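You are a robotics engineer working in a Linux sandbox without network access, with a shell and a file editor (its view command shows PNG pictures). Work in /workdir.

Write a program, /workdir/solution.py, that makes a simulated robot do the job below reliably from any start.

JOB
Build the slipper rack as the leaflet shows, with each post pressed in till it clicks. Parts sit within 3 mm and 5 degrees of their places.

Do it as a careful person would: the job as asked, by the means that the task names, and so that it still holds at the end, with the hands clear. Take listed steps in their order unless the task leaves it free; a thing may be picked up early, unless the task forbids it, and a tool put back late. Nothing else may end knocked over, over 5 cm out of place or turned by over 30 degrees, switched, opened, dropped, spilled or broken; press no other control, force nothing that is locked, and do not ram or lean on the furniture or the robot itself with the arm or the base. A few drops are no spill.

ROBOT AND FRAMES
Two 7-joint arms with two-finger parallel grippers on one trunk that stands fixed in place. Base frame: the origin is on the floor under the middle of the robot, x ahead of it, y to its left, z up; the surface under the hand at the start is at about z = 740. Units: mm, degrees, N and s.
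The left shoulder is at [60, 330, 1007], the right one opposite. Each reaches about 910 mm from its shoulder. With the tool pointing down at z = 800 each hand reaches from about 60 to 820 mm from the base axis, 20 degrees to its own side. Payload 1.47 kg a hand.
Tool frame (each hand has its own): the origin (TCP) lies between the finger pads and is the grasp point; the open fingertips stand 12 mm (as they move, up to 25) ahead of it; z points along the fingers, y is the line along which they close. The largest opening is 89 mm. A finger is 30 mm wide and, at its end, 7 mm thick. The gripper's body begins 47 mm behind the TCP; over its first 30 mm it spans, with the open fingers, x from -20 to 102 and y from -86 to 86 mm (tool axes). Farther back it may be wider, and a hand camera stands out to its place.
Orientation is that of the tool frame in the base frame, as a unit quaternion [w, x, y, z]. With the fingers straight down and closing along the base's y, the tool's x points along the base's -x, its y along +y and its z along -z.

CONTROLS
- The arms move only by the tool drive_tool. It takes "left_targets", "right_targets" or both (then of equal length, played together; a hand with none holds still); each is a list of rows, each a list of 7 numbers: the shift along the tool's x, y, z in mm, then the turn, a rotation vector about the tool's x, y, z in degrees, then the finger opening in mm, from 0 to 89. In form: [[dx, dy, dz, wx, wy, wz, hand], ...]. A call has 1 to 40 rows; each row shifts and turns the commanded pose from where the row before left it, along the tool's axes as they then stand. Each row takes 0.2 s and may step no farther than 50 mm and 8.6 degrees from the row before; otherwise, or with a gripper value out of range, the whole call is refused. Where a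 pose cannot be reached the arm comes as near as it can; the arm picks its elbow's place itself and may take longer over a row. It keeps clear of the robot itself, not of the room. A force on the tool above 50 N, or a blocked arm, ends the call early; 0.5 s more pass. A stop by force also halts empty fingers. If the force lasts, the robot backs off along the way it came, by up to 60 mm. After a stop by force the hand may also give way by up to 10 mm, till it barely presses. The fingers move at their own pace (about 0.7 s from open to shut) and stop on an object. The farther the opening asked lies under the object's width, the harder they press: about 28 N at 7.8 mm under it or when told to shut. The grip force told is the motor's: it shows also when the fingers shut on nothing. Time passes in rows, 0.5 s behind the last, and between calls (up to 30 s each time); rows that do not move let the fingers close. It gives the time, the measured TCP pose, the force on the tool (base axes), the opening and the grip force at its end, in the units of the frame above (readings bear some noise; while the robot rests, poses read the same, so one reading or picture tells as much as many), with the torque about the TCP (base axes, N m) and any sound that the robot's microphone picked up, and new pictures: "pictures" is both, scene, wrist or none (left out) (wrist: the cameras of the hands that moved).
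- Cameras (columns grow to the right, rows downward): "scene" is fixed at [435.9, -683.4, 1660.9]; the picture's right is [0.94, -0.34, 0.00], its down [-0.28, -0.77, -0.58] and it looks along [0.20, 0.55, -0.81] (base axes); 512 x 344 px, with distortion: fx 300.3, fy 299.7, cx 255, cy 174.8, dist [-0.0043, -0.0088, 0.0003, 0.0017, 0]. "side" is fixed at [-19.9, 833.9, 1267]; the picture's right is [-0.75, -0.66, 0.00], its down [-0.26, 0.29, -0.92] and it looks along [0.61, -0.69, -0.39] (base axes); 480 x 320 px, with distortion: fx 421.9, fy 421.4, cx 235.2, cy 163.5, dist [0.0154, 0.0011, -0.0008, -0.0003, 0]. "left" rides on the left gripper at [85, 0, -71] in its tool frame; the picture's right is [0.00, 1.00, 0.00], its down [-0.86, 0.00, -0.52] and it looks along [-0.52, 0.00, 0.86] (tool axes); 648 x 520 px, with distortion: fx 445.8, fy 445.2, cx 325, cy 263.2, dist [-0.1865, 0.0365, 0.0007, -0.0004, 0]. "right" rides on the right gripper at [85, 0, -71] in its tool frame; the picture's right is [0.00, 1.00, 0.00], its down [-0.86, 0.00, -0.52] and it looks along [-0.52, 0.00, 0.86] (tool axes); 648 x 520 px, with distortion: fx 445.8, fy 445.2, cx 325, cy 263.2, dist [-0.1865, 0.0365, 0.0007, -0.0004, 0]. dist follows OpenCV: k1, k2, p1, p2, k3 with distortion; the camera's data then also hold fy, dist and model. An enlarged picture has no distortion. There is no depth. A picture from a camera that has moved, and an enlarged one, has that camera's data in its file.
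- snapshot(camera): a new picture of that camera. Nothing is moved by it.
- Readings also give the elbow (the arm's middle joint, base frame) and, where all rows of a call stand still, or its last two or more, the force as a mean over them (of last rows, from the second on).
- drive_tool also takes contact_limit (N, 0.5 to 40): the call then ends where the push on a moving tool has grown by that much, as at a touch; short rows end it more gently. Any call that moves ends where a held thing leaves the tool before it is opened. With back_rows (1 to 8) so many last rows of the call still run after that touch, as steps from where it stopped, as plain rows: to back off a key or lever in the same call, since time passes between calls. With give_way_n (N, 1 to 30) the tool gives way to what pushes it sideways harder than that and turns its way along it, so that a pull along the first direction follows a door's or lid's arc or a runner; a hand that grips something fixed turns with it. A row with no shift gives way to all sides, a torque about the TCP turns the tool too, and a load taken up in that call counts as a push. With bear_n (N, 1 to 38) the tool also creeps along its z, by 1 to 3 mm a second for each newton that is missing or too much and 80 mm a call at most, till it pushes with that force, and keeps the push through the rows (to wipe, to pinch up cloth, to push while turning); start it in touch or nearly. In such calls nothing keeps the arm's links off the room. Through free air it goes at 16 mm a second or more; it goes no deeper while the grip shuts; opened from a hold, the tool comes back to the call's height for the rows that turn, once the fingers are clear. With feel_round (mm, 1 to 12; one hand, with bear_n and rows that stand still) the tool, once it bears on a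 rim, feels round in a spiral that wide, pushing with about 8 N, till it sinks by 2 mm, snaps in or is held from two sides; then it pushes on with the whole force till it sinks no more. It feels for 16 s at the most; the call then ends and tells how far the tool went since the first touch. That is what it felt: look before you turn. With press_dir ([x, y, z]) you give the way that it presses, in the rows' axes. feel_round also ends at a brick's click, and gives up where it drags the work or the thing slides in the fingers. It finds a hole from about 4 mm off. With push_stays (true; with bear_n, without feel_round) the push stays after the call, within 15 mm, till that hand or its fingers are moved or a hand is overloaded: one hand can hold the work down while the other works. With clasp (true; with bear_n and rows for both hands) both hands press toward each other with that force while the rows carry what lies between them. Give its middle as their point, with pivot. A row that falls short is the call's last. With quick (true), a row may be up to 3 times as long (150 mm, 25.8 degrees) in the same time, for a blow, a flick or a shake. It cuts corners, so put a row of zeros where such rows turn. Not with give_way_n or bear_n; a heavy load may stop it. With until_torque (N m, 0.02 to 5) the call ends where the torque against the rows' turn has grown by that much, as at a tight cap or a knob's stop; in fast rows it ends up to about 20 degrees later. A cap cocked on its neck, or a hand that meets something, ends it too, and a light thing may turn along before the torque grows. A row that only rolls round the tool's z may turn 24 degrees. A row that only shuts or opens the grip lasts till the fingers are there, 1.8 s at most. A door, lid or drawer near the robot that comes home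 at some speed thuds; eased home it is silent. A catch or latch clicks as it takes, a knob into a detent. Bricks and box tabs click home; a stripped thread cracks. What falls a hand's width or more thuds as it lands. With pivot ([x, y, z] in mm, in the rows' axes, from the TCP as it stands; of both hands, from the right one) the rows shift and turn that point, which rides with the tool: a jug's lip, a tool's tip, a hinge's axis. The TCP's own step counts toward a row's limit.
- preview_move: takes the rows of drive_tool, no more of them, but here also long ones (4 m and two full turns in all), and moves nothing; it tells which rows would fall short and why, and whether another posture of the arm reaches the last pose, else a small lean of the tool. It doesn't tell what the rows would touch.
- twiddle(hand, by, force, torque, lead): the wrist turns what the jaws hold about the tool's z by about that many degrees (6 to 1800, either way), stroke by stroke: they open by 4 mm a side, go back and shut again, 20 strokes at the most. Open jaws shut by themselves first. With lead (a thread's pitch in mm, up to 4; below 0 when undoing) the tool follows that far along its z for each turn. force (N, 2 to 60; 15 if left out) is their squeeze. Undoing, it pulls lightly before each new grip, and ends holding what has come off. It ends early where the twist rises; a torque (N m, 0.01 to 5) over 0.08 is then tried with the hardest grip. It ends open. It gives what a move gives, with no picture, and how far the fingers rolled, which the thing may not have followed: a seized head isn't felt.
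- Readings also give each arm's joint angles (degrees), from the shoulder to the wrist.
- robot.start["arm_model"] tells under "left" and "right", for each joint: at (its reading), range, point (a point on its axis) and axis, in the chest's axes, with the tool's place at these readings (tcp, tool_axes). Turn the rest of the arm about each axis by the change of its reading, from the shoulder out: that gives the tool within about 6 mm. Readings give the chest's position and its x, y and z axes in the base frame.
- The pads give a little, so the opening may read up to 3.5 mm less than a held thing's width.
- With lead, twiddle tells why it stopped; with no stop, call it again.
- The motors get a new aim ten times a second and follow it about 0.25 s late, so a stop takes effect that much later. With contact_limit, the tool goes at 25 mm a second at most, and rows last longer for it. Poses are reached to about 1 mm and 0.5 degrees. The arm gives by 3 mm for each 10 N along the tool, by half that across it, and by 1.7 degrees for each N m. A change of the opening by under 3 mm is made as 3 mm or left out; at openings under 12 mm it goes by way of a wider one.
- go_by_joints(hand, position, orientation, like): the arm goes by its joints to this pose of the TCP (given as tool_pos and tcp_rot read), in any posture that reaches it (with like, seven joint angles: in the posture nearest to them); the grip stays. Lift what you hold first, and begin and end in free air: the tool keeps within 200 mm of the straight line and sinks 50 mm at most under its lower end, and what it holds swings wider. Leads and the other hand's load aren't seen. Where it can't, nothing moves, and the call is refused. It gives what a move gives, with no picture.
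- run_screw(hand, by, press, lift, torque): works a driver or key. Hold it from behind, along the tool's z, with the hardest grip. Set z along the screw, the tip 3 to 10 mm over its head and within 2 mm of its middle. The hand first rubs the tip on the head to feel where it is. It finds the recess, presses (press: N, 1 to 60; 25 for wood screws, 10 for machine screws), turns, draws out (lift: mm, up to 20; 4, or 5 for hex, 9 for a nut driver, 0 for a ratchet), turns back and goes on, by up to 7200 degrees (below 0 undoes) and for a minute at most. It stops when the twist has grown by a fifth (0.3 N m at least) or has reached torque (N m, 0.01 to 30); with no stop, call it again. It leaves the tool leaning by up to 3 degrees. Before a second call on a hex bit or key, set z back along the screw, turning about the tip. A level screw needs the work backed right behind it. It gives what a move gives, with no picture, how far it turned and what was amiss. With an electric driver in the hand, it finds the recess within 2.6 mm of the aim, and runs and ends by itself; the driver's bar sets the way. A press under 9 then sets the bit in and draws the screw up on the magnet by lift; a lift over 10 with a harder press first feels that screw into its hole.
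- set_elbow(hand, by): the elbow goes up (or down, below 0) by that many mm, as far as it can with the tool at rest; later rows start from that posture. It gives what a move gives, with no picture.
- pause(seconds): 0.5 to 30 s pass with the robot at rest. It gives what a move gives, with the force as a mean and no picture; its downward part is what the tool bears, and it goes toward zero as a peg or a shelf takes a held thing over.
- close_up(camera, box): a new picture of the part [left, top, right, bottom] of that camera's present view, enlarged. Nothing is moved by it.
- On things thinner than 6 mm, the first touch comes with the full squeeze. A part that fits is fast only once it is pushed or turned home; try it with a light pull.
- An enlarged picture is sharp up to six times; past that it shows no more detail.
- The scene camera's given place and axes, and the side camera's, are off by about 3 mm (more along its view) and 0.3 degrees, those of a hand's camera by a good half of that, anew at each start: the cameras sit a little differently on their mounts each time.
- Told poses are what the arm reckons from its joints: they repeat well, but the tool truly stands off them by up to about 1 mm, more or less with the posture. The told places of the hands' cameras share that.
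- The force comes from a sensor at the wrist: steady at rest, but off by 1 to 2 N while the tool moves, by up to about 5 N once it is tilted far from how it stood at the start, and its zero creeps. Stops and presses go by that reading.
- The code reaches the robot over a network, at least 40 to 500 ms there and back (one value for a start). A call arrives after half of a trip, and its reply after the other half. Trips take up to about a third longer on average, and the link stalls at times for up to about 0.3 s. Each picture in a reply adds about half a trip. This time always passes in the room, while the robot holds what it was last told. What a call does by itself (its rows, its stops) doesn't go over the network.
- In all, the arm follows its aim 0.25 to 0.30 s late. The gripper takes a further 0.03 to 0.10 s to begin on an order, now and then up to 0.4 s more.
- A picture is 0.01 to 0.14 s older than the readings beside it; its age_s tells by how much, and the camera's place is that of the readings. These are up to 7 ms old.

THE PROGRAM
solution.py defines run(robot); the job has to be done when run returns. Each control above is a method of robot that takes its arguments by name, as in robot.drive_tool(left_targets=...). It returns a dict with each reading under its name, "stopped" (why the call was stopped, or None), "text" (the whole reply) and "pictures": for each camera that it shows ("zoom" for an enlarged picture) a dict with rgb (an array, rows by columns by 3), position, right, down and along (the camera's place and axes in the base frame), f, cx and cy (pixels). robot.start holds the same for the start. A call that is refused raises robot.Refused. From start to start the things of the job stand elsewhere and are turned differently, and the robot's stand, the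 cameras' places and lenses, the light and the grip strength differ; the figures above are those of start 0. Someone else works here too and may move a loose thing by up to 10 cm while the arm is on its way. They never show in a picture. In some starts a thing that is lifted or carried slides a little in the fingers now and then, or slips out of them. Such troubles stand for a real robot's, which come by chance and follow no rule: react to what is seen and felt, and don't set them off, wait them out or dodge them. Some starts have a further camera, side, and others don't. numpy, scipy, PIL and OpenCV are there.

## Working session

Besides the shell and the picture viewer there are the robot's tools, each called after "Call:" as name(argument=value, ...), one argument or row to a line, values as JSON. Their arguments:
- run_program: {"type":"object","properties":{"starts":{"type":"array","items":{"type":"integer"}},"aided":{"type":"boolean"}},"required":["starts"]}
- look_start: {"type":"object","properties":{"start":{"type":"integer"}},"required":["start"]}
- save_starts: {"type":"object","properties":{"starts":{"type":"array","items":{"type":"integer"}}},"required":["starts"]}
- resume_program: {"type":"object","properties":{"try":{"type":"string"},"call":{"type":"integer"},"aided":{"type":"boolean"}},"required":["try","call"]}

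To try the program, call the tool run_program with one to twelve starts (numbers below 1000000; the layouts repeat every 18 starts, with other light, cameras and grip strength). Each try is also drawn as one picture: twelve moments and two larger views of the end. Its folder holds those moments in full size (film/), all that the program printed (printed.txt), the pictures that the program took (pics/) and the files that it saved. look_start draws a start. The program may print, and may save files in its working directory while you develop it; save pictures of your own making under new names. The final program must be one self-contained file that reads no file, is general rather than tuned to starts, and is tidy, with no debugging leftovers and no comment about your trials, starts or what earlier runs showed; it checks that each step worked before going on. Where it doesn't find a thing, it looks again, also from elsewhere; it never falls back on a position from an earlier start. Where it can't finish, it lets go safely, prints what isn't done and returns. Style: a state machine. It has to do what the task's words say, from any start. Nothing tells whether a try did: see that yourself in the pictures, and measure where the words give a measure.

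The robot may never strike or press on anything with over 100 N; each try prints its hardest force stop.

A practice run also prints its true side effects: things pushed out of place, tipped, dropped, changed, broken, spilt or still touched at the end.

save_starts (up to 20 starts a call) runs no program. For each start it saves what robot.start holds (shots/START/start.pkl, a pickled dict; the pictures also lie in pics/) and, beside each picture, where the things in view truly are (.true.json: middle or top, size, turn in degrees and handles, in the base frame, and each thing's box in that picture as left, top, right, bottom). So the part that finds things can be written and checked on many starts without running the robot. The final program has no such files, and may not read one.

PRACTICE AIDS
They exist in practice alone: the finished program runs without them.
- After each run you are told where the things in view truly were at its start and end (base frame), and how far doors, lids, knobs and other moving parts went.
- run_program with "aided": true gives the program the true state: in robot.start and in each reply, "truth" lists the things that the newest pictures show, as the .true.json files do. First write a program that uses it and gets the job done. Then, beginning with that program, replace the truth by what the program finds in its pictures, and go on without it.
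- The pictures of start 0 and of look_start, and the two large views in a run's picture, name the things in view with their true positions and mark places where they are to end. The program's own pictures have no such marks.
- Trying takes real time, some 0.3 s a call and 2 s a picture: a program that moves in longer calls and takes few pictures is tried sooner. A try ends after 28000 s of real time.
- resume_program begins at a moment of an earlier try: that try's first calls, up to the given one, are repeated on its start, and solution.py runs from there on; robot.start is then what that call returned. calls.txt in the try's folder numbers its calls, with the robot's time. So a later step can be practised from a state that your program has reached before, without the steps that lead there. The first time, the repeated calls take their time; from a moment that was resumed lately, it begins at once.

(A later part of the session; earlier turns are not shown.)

```bash
cd /workdir && cat src/c_vision.py; cat src/b_parts.py
```

```text
# ---------------------------------------------------------------------------------------------
# Seeing
# ---------------------------------------------------------------------------------------------

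CAMERA_MOUNT = Pose((85, 0, -71), turn(31.16 * -Y) @ turn(90 * Z))
CAMERA_SLANT = 31.0

# For each colour: weights for red, green and blue, the table being (1, 1, 1), and the weighted
# sum above which a pixel has the colour.
COLOURS = {"black": ((-0.33, -0.34, -0.33), -0.48),
           "bright": ((0.33, 0.34, 0.33), 0.48),
           "teal": ((-1.0, 0.95, -0.27), -0.13),
           "pink": ((0.5, -1.0, 0.5), 0.14),
           "wood": ((1.0, 0.0, -1.0), 0.16),
           "steel": ((-0.5, -0.5, 1.0), 0.07),
           "cap": ((-0.3, -0.5, 1.0), 0.26)}


def colour_excess(image, colour):
    """How much each pixel has of a colour; above 0 where it has that colour."""
    weights, threshold = COLOURS[colour]
    return image @ np.float32(weights) - np.float32(threshold)


def has_colour(image, colour):
    if colour == "teal":        # its edges are told by their darkness too, but its patches by their hue alone
        return image @ np.float32([-1, 0.5, 0.5]) > 0.16
    return colour_excess(image, colour) > 0


def tint(colours):
    return np.log(colours[..., [0, 2]] / colours[..., 1:2])


def table_colour(rgb, usual):
    """The table's colour in a picture. Without a usual colour for this camera, the table must fill most of it."""
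    pixels = cv2.blur(rgb.astype(np.float32), (5, 5))[::4, ::4].reshape(-1, 3) + 1
    light = pixels.mean(1)
    pixels = pixels[light > 0.7 * np.percentile(light, 90)]
    if usual is None:
        usual = np.median(pixels, axis=0)
    alike = length(tint(pixels) - tint(usual)) < 0.07
    return np.median(pixels[alike], axis=0) if alike.sum() > 200 else usual


def sample(image, pixels):
    pixels = pixels.astype(np.float32)
    flat = pixels.reshape(-1, 2)
    width = 1024
    padded = np.zeros((-(-len(flat) // width) * width, 2), np.float32)
    padded[:len(flat)] = flat
    values = cv2.remap(image, padded.reshape(-1, width, 2), None, cv2.INTER_LINEAR, borderMode=cv2.BORDER_REPLICATE)
    return values.reshape(len(padded), -1)[:len(flat)].reshape(pixels.shape[:-1] + image.shape[2:])


class Calibration:
    """How a hand's camera sits off its told place, and how the hand is tilted against its told pose."""

    def __init__(self, change=np.zeros(8)):
        self.mount = CAMERA_MOUNT @ Pose().changed(change[:6])
        self.tilt = turn(np.r_[change[6:8], 0])

    def true(self, told):
        return Pose(told.p, self.tilt @ told.R)

    def told(self, true):
        return Pose(true.p, self.tilt.T @ true.R)


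class View:
    """A hand camera's picture, with the hand's pose and what the fingers hide of it."""

    def __init__(self, picture, calibration, opening, usual_colour):
        axes = np.array([picture[key] for key in ("right", "down", "along")], float).T
        self.told = Pose(picture["position"], squared(axes)) @ CAMERA_MOUNT.inverse()
        self.calibrate(calibration)
        self.focal = np.array([picture["f"], picture.get("fy", picture["f"])])
        self.centre = np.array([picture["cx"], picture["cy"]])
        self.distortion = np.array(picture.get("dist", np.zeros(5)), float)
        self.rgb = picture["rgb"]
        self.size = np.array(self.rgb.shape[1::-1])
        self.table_colour = table_colour(self.rgb, usual_colour)
        self.image = self.rgb.astype(np.float32) / self.table_colour.astype(np.float32)
        self.hidden = np.zeros(self.rgb.shape[:2], np.float32)
        self.channels = {}
        for solid in fingers(opening):
            self.cover(self.tool @ solid.pose @ grid(*([-h - 1.5, h + 1.5] for h in solid.half)))

    def calibrate(self, calibration):
        self.tool = calibration.true(self.told)
        self.camera = self.tool @ calibration.mount

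    def project(self, points, camera=None):
        local = (camera or self.camera).inverse() @ points
        x, y = np.clip(np.moveaxis(local[..., :2] / np.maximum(local[..., 2:], 1e-3), -1, 0), -1.6, 1.6)
        k1, k2, p1, p2, k3 = self.distortion
        r2 = x * x + y * y
        gain = 1 + r2 * (k1 + r2 * (k2 + r2 * k3))
        bent = np.stack([x * gain + 2 * p1 * x * y + p2 * (r2 + 2 * x * x),
                         y * gain + p1 * (r2 + 2 * y * y) + 2 * p2 * x * y], -1)
        return bent * self.focal + self.centre

    def rays(self, pixels):
        matrix = np.array([[self.focal[0], 0, self.centre[0]], [0, self.focal[1], self.centre[1]], [0, 0, 1]])
        flat = cv2.undistortPointsIter(np.array(pixels, float).reshape(-1, 1, 2), matrix, self.distortion,
                                       None, None, (cv2.TERM_CRITERIA_COUNT, 12, 0)).reshape(-1, 2)
        return unit(np.c_[flat, np.ones(len(flat))]) @ self.camera.R.T

    def cover(self, points, margin=0):
        hull = cv2.convexHull(self.project(points).astype(np.int32))
        cv2.fillConvexPoly(self.hidden, hull, 1)
        if margin:
            cv2.polylines(self.hidden, [hull], True, 1, 2 * margin)

    def without(self, bodies, margin=3):
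        """The same view, with the bodies blanked out by so many pixels around them."""
        view = copy.copy(self)
        view.hidden = self.hidden.copy()
        for body in bodies:
            for solid in body.shape.solids:
                view.cover(body.pose @ solid.skin(40.0), margin)
        return view

    def shows(self, pixels, margin=3):
        inside = ((pixels >= margin) & (pixels < self.size - 1 - margin)).all(-1)
        return inside & (sample(self.hidden, pixels) < 0.01)

    def unblocked(self, points, blockers):
        """Which points no body stands in front of."""
        rays, free = unit(points - self.camera.p), np.ones(len(points), bool)
        for body in blockers:
            free &= body.entry(self.camera.p, rays) > length(points - self.camera.p) - 2.0
        return free

    def channel(self, colour):
        if colour not in self.channels:
            self.channels[colour] = colour_excess(self.image, colour)
        return self.channels[colour]

    def outline(self, body, colour, blockers):
        """Visible points on the outline of a body's solids of one colour, with outward normals in the picture."""
        solids = [solid for solid in body.shape.solids if solid.colour == colour]
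        eye = body.pose.inverse() @ self.camera.p
        spacing = np.clip(3.0 * length(eye) / self.focal[0], 0.8, 3.0)
        points, tangents = (np.vstack(part) for part in zip(*(solid.edges(eye, spacing) for solid in solids)))
        pixels = self.project(body.pose @ points)
        along = self.project(body.pose @ (points + 0.05 * tangents)) - pixels
        keep = self.shows(pixels) & (length(along) > 1e-4)
        points, pixels, normals = points[keep], pixels[keep], unit(along[keep])[:, ::-1] * (1, -1)
        if not len(points):
            return points, pixels, normals

        def covered(offset):
            rays = self.rays(pixels + offset * normals) @ body.pose.R
            return np.isfinite(np.min([solid.entry(eye, rays) for solid in solids], axis=0))

        ahead, behind = covered(0.3), covered(-0.3)
        normals = normals * np.where(ahead, -1, 1)[:, None]
        keep = (ahead != behind) & ~covered(3.0) & self.shows(pixels + 4 * normals, 0)
        points, pixels, normals = points[keep], pixels[keep], normals[keep]
        keep = self.unblocked(body.pose @ points, [body, *blockers])
        return points[keep], pixels[keep], normals[keep]

    def nearest_edges(self, colour, pixels, normals, reach):
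        """How far along each normal the colour ends, and whether it clearly does so."""
        steps = np.arange(-reach - 2, reach + 2.01, 0.5)
        path = pixels[:, None] + steps[:, None] * normals[:, None]
        profile = cv2.GaussianBlur(sample(self.channel(colour), path), (5, 1), 1.0)
        inner, outer = profile[:, :-8], profile[:, 8:]
        drop = profile[:, 2:-6] - profile[:, 6:-2]
        fitting = (inner > -0.02) & (outer < 0.6 * inner + 0.02) & self.shows(path[:, 8:], 0)
        worth = drop * fitting * (1 - 0.4 * (steps[4:-4] / reach) ** 2) / (1 + np.maximum(outer, 0) / 0.06)
        best = np.clip(worth.argmax(1), 1, drop.shape[1] - 2)
        rows = np.arange(len(best))
        before, peak, after = (drop[rows, best + k] for k in (-1, 0, 1))
        fraction = np.clip(0.5 * (before - after) / np.minimum(before - 2 * peak + after, -1e-6), -1, 1)
        return steps[4:-4][best] + 0.5 * fraction, fitting[rows, best] & (peak > 0.035)


class Edges:
    """A body's outline in one view, matched to the picture's edges."""

    def __init__(self, view, body, colour, blockers, reach):
        self.view = view
        points, pixels, normals = view.outline(body, colour, blockers)
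        self.expected = len(points)
        offsets, found = np.zeros(0), np.zeros(0, bool)
        if self.expected:
            offsets, found = view.nearest_edges(colour, pixels, normals, reach)
        self.points, self.normals = body.pose @ points[found], normals[found]
        self.pixels = pixels[found] + offsets[found, None] * self.normals
        self.doubt = np.hypot(0.65, 0.15 * view.focal[0] / length(self.points - view.camera.p))

    def misses(self, motion, bloom=0.0, camera=None):
        """How far the edges lie off the outline once the body has moved so, as a multiple of their doubt."""
        outside = ((self.pixels - self.view.project(motion @ self.points, camera)) * self.normals).sum(1)
        return (outside - bloom) / self.doubt


def presence(views, body, colour, blockers):
    """The share of a body's outline that shows where it should, in the view that shows the most of it."""
    edges = [Edges(view, body, colour, blockers, 4) for view in views]
    return max(len(edge.points) / max(edge.expected, 12) for edge in edges)


def overlap(views, body, colours):
    """How well a body's silhouette agrees with the patches of its colours around it, from 0 to 1."""
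    both = either = 0
    for view in views:
        near = np.zeros(view.hidden.shape, np.uint8)
        hull = cv2.convexHull(view.project(body.skin()).astype(np.int32))
        cv2.polylines(cv2.fillConvexPoly(near, hull, 1), [hull], True, 1, 20)
        rows, columns = np.nonzero((near > 0) & (view.hidden == 0))
        if len(rows):
            rays = view.rays(np.c_[columns, rows])
            inside = np.isfinite(body.entry(view.camera.p, rays))
            coloured = np.any([has_colour(view.image[rows, columns], colour) for colour in colours], axis=0)
            both, either = both + (inside & coloured).sum(), either + (inside | coloured).sum()
    return both / max(1, either)


def solve(misses, spreads, first, worth):
    """The change that makes the misses least, given how far each of its numbers may be off (0: not at all).

    Neighbouring edges err together, so all of them count only as much as `worth` independent ones.
    """
    spreads = np.array(spreads, float)
    free = spreads > 0

    def expand(scaled):
        change = np.zeros(len(spreads))
        change[free] = scaled * spreads[free]
        return change

    def cost(scaled):
        miss = misses(expand(scaled))
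        weight = min(1.0, worth / max(1, len(miss)))
        return np.r_[np.sign(miss) * np.sqrt(weight * np.log1p((miss / cost.scale) ** 2)), scaled]

    scaled = first[free] / spreads[free]
    for cost.scale in (4.0, 1.0):
        scaled = least_squares(cost, scaled, method="lm", max_nfev=40 * len(scaled)).x
    return expand(scaled)


class Fit:
    """The pose at which a rigid group of bodies matches the views best.

    The bodies stand where they are thought to be, and so does `frame`, which rides with them. `spreads` tells
    how far they may be shifted and turned from there, along and about the frame's axes.
    """

    def __init__(self, views, bodies, colours, frame, spreads, blockers=(), reach=10):
        def motion(change):
            return frame @ Pose().changed(change[:6]) @ frame.inverse()

        def misses(change):
            further = motion(change) @ self.motion.inverse()
            return np.concatenate([edge.misses(further, change[6]) for edge in self.edges])

        frame = Pose(frame.p, squared(frame.R))
        self.motion, self.change = Pose(), np.zeros(7)
        for search in (reach, reach / 2 + 1, 4, 3):
            moved = [body.moved(self.motion) for body in bodies]
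            self.edges = [Edges(view, body, colour, [*moved, *blockers], search)
                          for view in views for body in moved for colour in colours if colour in body.shape.colours]
            self.change = solve(misses, [*spreads, 0.4], self.change, 60)
            self.matched = int((np.abs(misses(self.change)) < 1.8).sum())
            self.motion = motion(self.change)
        self.pose = self.motion @ frame
        self.share = self.matched / max(1, sum(edge.expected for edge in self.edges))

    def good(self, share=0.6, matched=40):
        return self.share >= share and self.matched >= matched


def calibrate(views, base):
    """A hand's calibration from several views of the base, and the share of the edges that it explains."""
    def base_at(change):
        return base.changed(np.r_[change[8:10], 0, 0, 0, change[10]])

    def misses(change):
        trial, motion = Calibration(change), base_at(change) @ pose.inverse()
        return np.concatenate([edge.misses(motion, change[11], trial.true(edge.view.told) @ trial.mount)
                               for edge in edges])

    change = np.zeros(12)
    for search in (14, 8, 6, 4, 3):
        pose = base_at(change)
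        for view in views:
            view.calibrate(Calibration(change))
        edges = [Edges(view, Body(BASE, pose), "black", (), search) for view in views]
        change = solve(misses, [1, 1, 1, 0.1, 0.1, 0.1, 0.2, 0.2, 5, 5, 2, 0.2], change, 2000)
    return Calibration(change), (np.abs(misses(change)) < 2.2).sum() / max(1, sum(edge.expected for edge in edges))


# ---------------------------------------------------------------------------------------------
# The parts. A part's z points up as it stands in the rack, and its x runs along its length.
# ---------------------------------------------------------------------------------------------

TABLE_Z = 740.0
HALF_LENGTH, HALF_WIDTH = 150.0, 75.0       # from the rack's middle to its posts
BOSS_RADIUS = 13.5
BASE_HEIGHT, BASE_ROD_HEIGHT = 26.0, 15.0
POST_LENGTH, PEG_LENGTH, CAP_RADIUS = 112.0, 17.0, 8.6
TEAL_HEIGHT, BAR_HEIGHT = 42.0, 28.0
POST_IN_SIDE = 20.0                         # how deep a post's top sits in a side piece
ROD_HALF, ROD_RADIUS = 154.0, 6.5
SHINE_RADIUS = 3.8                          # a rod's flanks mirror the table, so only this much of it stands out
SHINE_LIFT = 3.5                            # how far over the axis of a lying rod or post its shine seems to be
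ROD_IN_SIDE = 23.5                          # height of a rod's axis over a side piece's underside
NOTCHES = (-42.0, 0.0, 42.0)
SIGNS = (-1, 1)


def upright(x, y, low, high, radius, colour):
    return Cylinder((x, y, low), (x, y, high), radius, colour)


def side_piece(colour, boss):
    """Its origin is under its middle, and its notches open towards +y. A boss is a list of heights and radii."""
    blocks = [(-64, -49.2), (-34.8, -7.2), (7.2, 34.8), (49.2, 64)]
    return Shape(colour, [upright(s * HALF_WIDTH, 0, 0, *size, colour) for s in SIGNS for size in boss]
                 + [Box((-64, 64), (-8.5, -4.8), (5, BAR_HEIGHT), colour),
                    Box((-64, 64), (-8.5, 8.5), (5, ROD_IN_SIDE - ROD_RADIUS), colour)]
                 + [Box(xs, (-8.5, 8.5), (5, BAR_HEIGHT), colour) for xs in blocks])


CORNERS = [(sx * HALF_LENGTH, sy * HALF_WIDTH) for sx in SIGNS for sy in SIGNS]
BASE = Shape("base", [upright(x, y, 0, BASE_HEIGHT, BOSS_RADIUS, "black") for x, y in CORNERS]
             + [upright(x, y, 0, 8, 14.5, "black") for x, y in CORNERS]
             + [Box((s * HALF_LENGTH - 8, s * HALF_LENGTH + 8), (-64, 64), (6, 24), "black") for s in SIGNS]
             + [Cylinder((-142, y, BASE_ROD_HEIGHT), (142, y, BASE_ROD_HEIGHT), ROD_RADIUS, None) for y in NOTCHES])
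POST = Shape("post", [upright(0, 0, 0, 2, 5.5, "black"),
                      upright(0, 0, 2, PEG_LENGTH, 7.0, "black"),
                      upright(0, 0, PEG_LENGTH, PEG_LENGTH + 4, 9.5, "black"),
                      upright(0, 0, PEG_LENGTH + 4, POST_LENGTH - 1.2, 9.5, "steel"),
                      upright(0, 0, POST_LENGTH - 0.1, POST_LENGTH, CAP_RADIUS, "cap")])
POST_SHINE = Shape("post", [*POST.solids[:3], upright(0, 0, PEG_LENGTH + 4, POST_LENGTH - 1.2, 5.5, "steel")])
POST_ENDS = Shape("post", [upright(0, 0, PEG_LENGTH + 4, PEG_LENGTH + 5, 9.5, "bright"),
                           upright(0, 0, PEG_LENGTH + 5, POST_LENGTH - 1.2, 9.5, "steel"), POST.solids[-1]])
ROD = Shape("rod", [Cylinder((-ROD_HALF, 0, 0), (ROD_HALF, 0, 0), ROD_RADIUS)])
ROD_SHINE = Shape("rod", [Cylinder((-ROD_HALF, 0, 0), (ROD_HALF, 0, 0), SHINE_RADIUS, "steel")])
TEAL = side_piece("teal", [(TEAL_HEIGHT, BOSS_RADIUS)])
PINK = side_piece("pink", [(BAR_HEIGHT - 4, BOSS_RADIUS), (BAR_HEIGHT - 1, BOSS_RADIUS - 1.5)])
SIDE_PIECES = (TEAL, PINK)

HOLDER = Shape("holder", [Box((-100, 100), (-42, 42), (0, 22), "wood")])
HOLDER_SLOTS = [(x, y, 3.0) for x in (-75, -25, 25, 75) for y in (-25, 25)]
CRADLE = Shape("cradle", [Box((s * 100 - 11, s * 100 + 11), (-126, 126), (0, 23)) for s in SIGNS])
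CRADLE_SLOTS = [(0.0, y, 22.0) for y in (-100, -60, -20, 20, 60, 100)]
ROD_ROW = Shape("rods", [Cylinder((-ROD_HALF, y, z), (ROD_HALF, y, z), SHINE_RADIUS, "steel")
                         for _, y, z in CRADLE_SLOTS])

# For each part: its shape as it stands out when it lies on the table, and its main colour.
LOOKS = {POST: (POST_SHINE, "steel"), ROD: (ROD_SHINE, "steel"), TEAL: (TEAL, "teal"), PINK: (PINK, "pink")}
# For each part: the point that the fingers close on, how far before it the TCP stands, and its width there.
GRIPS = {BASE: ((0, 0, BASE_ROD_HEIGHT), 13, 13), POST: ((0, 0, POST_LENGTH - 22), 9, 19), ROD: ((0, 0, 0), 8, 13),
         TEAL: ((0, 0, 16), 12, 17), PINK: ((0, 0, 16), 12, 17)}
TOPS = {POST: POST_LENGTH, ROD: ROD_RADIUS, TEAL: BAR_HEIGHT, PINK: BAR_HEIGHT}
DEPTHS = {POST: PEG_LENGTH, ROD: BAR_HEIGHT - ROD_IN_SIDE + ROD_RADIUS, TEAL: POST_IN_SIDE, PINK: POST_IN_SIDE}


def long_axis(part):
    return part.pose.R[:, 2 if part.shape is POST else 0]


def middle_of(shape):
    looks, colour = LOOKS[shape]
    return np.mean([solid.pose.p for solid in looks.solids if solid.colour == colour], axis=0)


def lying(shape, frame):
    """The pose of a part that is turned so and rests on a level top, with its middle over the origin."""
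    return Pose(frame @ middle_of(shape) * (-1, -1, 0) - (shape.skin @ frame[2]).min() * Z, frame)


def ways_to_lie(shape):
    if shape is POST:
        return [lying(POST, turn(yaw * Z) @ turn(90 * Y)) for yaw in (0, 180)]
    return [lying(shape, turn(roll * X)) for roll in ((0,) if shape is ROD else (0, 180, 90, -90))]


def roll_of(piece):
    """How far a side piece is rolled about its length from standing, to the nearest quarter turn."""
    return 90 * round(bearing(piece.pose.R[2, :0:-1]) / 90)


def has_fallen(part):
    """Whether a part has to be set upright before it can be built in."""
    if part.shape is POST:
        return part.pose.R[2, 2] < 0.8
    return part.shape in SIDE_PIECES and roll_of(part) != 0


def tier(socket_top, side):
    """Three of the leaflet's steps: posts, side pieces and rods, each with its place in the base's frame."""
    foot = socket_top - PEG_LENGTH
    deck = foot + POST_LENGTH - POST_IN_SIDE
    return [[Body(POST, Pose((x, y, foot))) for x, y in CORNERS],
            [Body(side, level((s * HALF_LENGTH, 0, deck), s * 90)) for s in SIGNS],
            [Body(ROD, Pose((0, y, deck + ROD_IN_SIDE))) for y in NOTCHES]]


LOWER_TIER = tier(BASE_HEIGHT, TEAL)
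STEPS = LOWER_TIER + tier(LOWER_TIER[1][0].pose.p[2] + TEAL_HEIGHT, PINK)
PLACES = [place for step in STEPS for place in step]


def fingertip_reach(opening):
    """How far the fingertips stand ahead of the TCP."""
    return np.sqrt(55.0 ** 2 - (opening / 2 - 8.2) ** 2) - 29.6


def fingers(opening):
    tip, solids = fingertip_reach(opening), []
    for side in SIGNS:
        for out, zs in (((0, 7), (-17, 0)), ((0, 15), (-40, -17)), ((0, 27), (-52, -40)),
                        ((0, 42), (-62, -52)), ((0, 52), (-95, -62))):
            solids.append(Box((-16, 16), side * (opening / 2 + np.array(out)), tip + np.array(zs)))
    return solids


@functools.lru_cache(maxsize=None)
def hand_shape(opening):
    return Shape("hand", fingers(opening) + [
        Box((-32, 32), (-53, 53), (-150, -44)),         # body
        Box((-61, -30), (-20, 20), (-115, -76)),        # box on the body's back
        Box((73, 109), (-18, 18), (-97, -58)),          # camera
        Box((30, 85), (-6, 6), (-125, -85)),            # camera's strut
        Cylinder((0, 0, -295), (0, 0, -150), 46)])      # wrist
```

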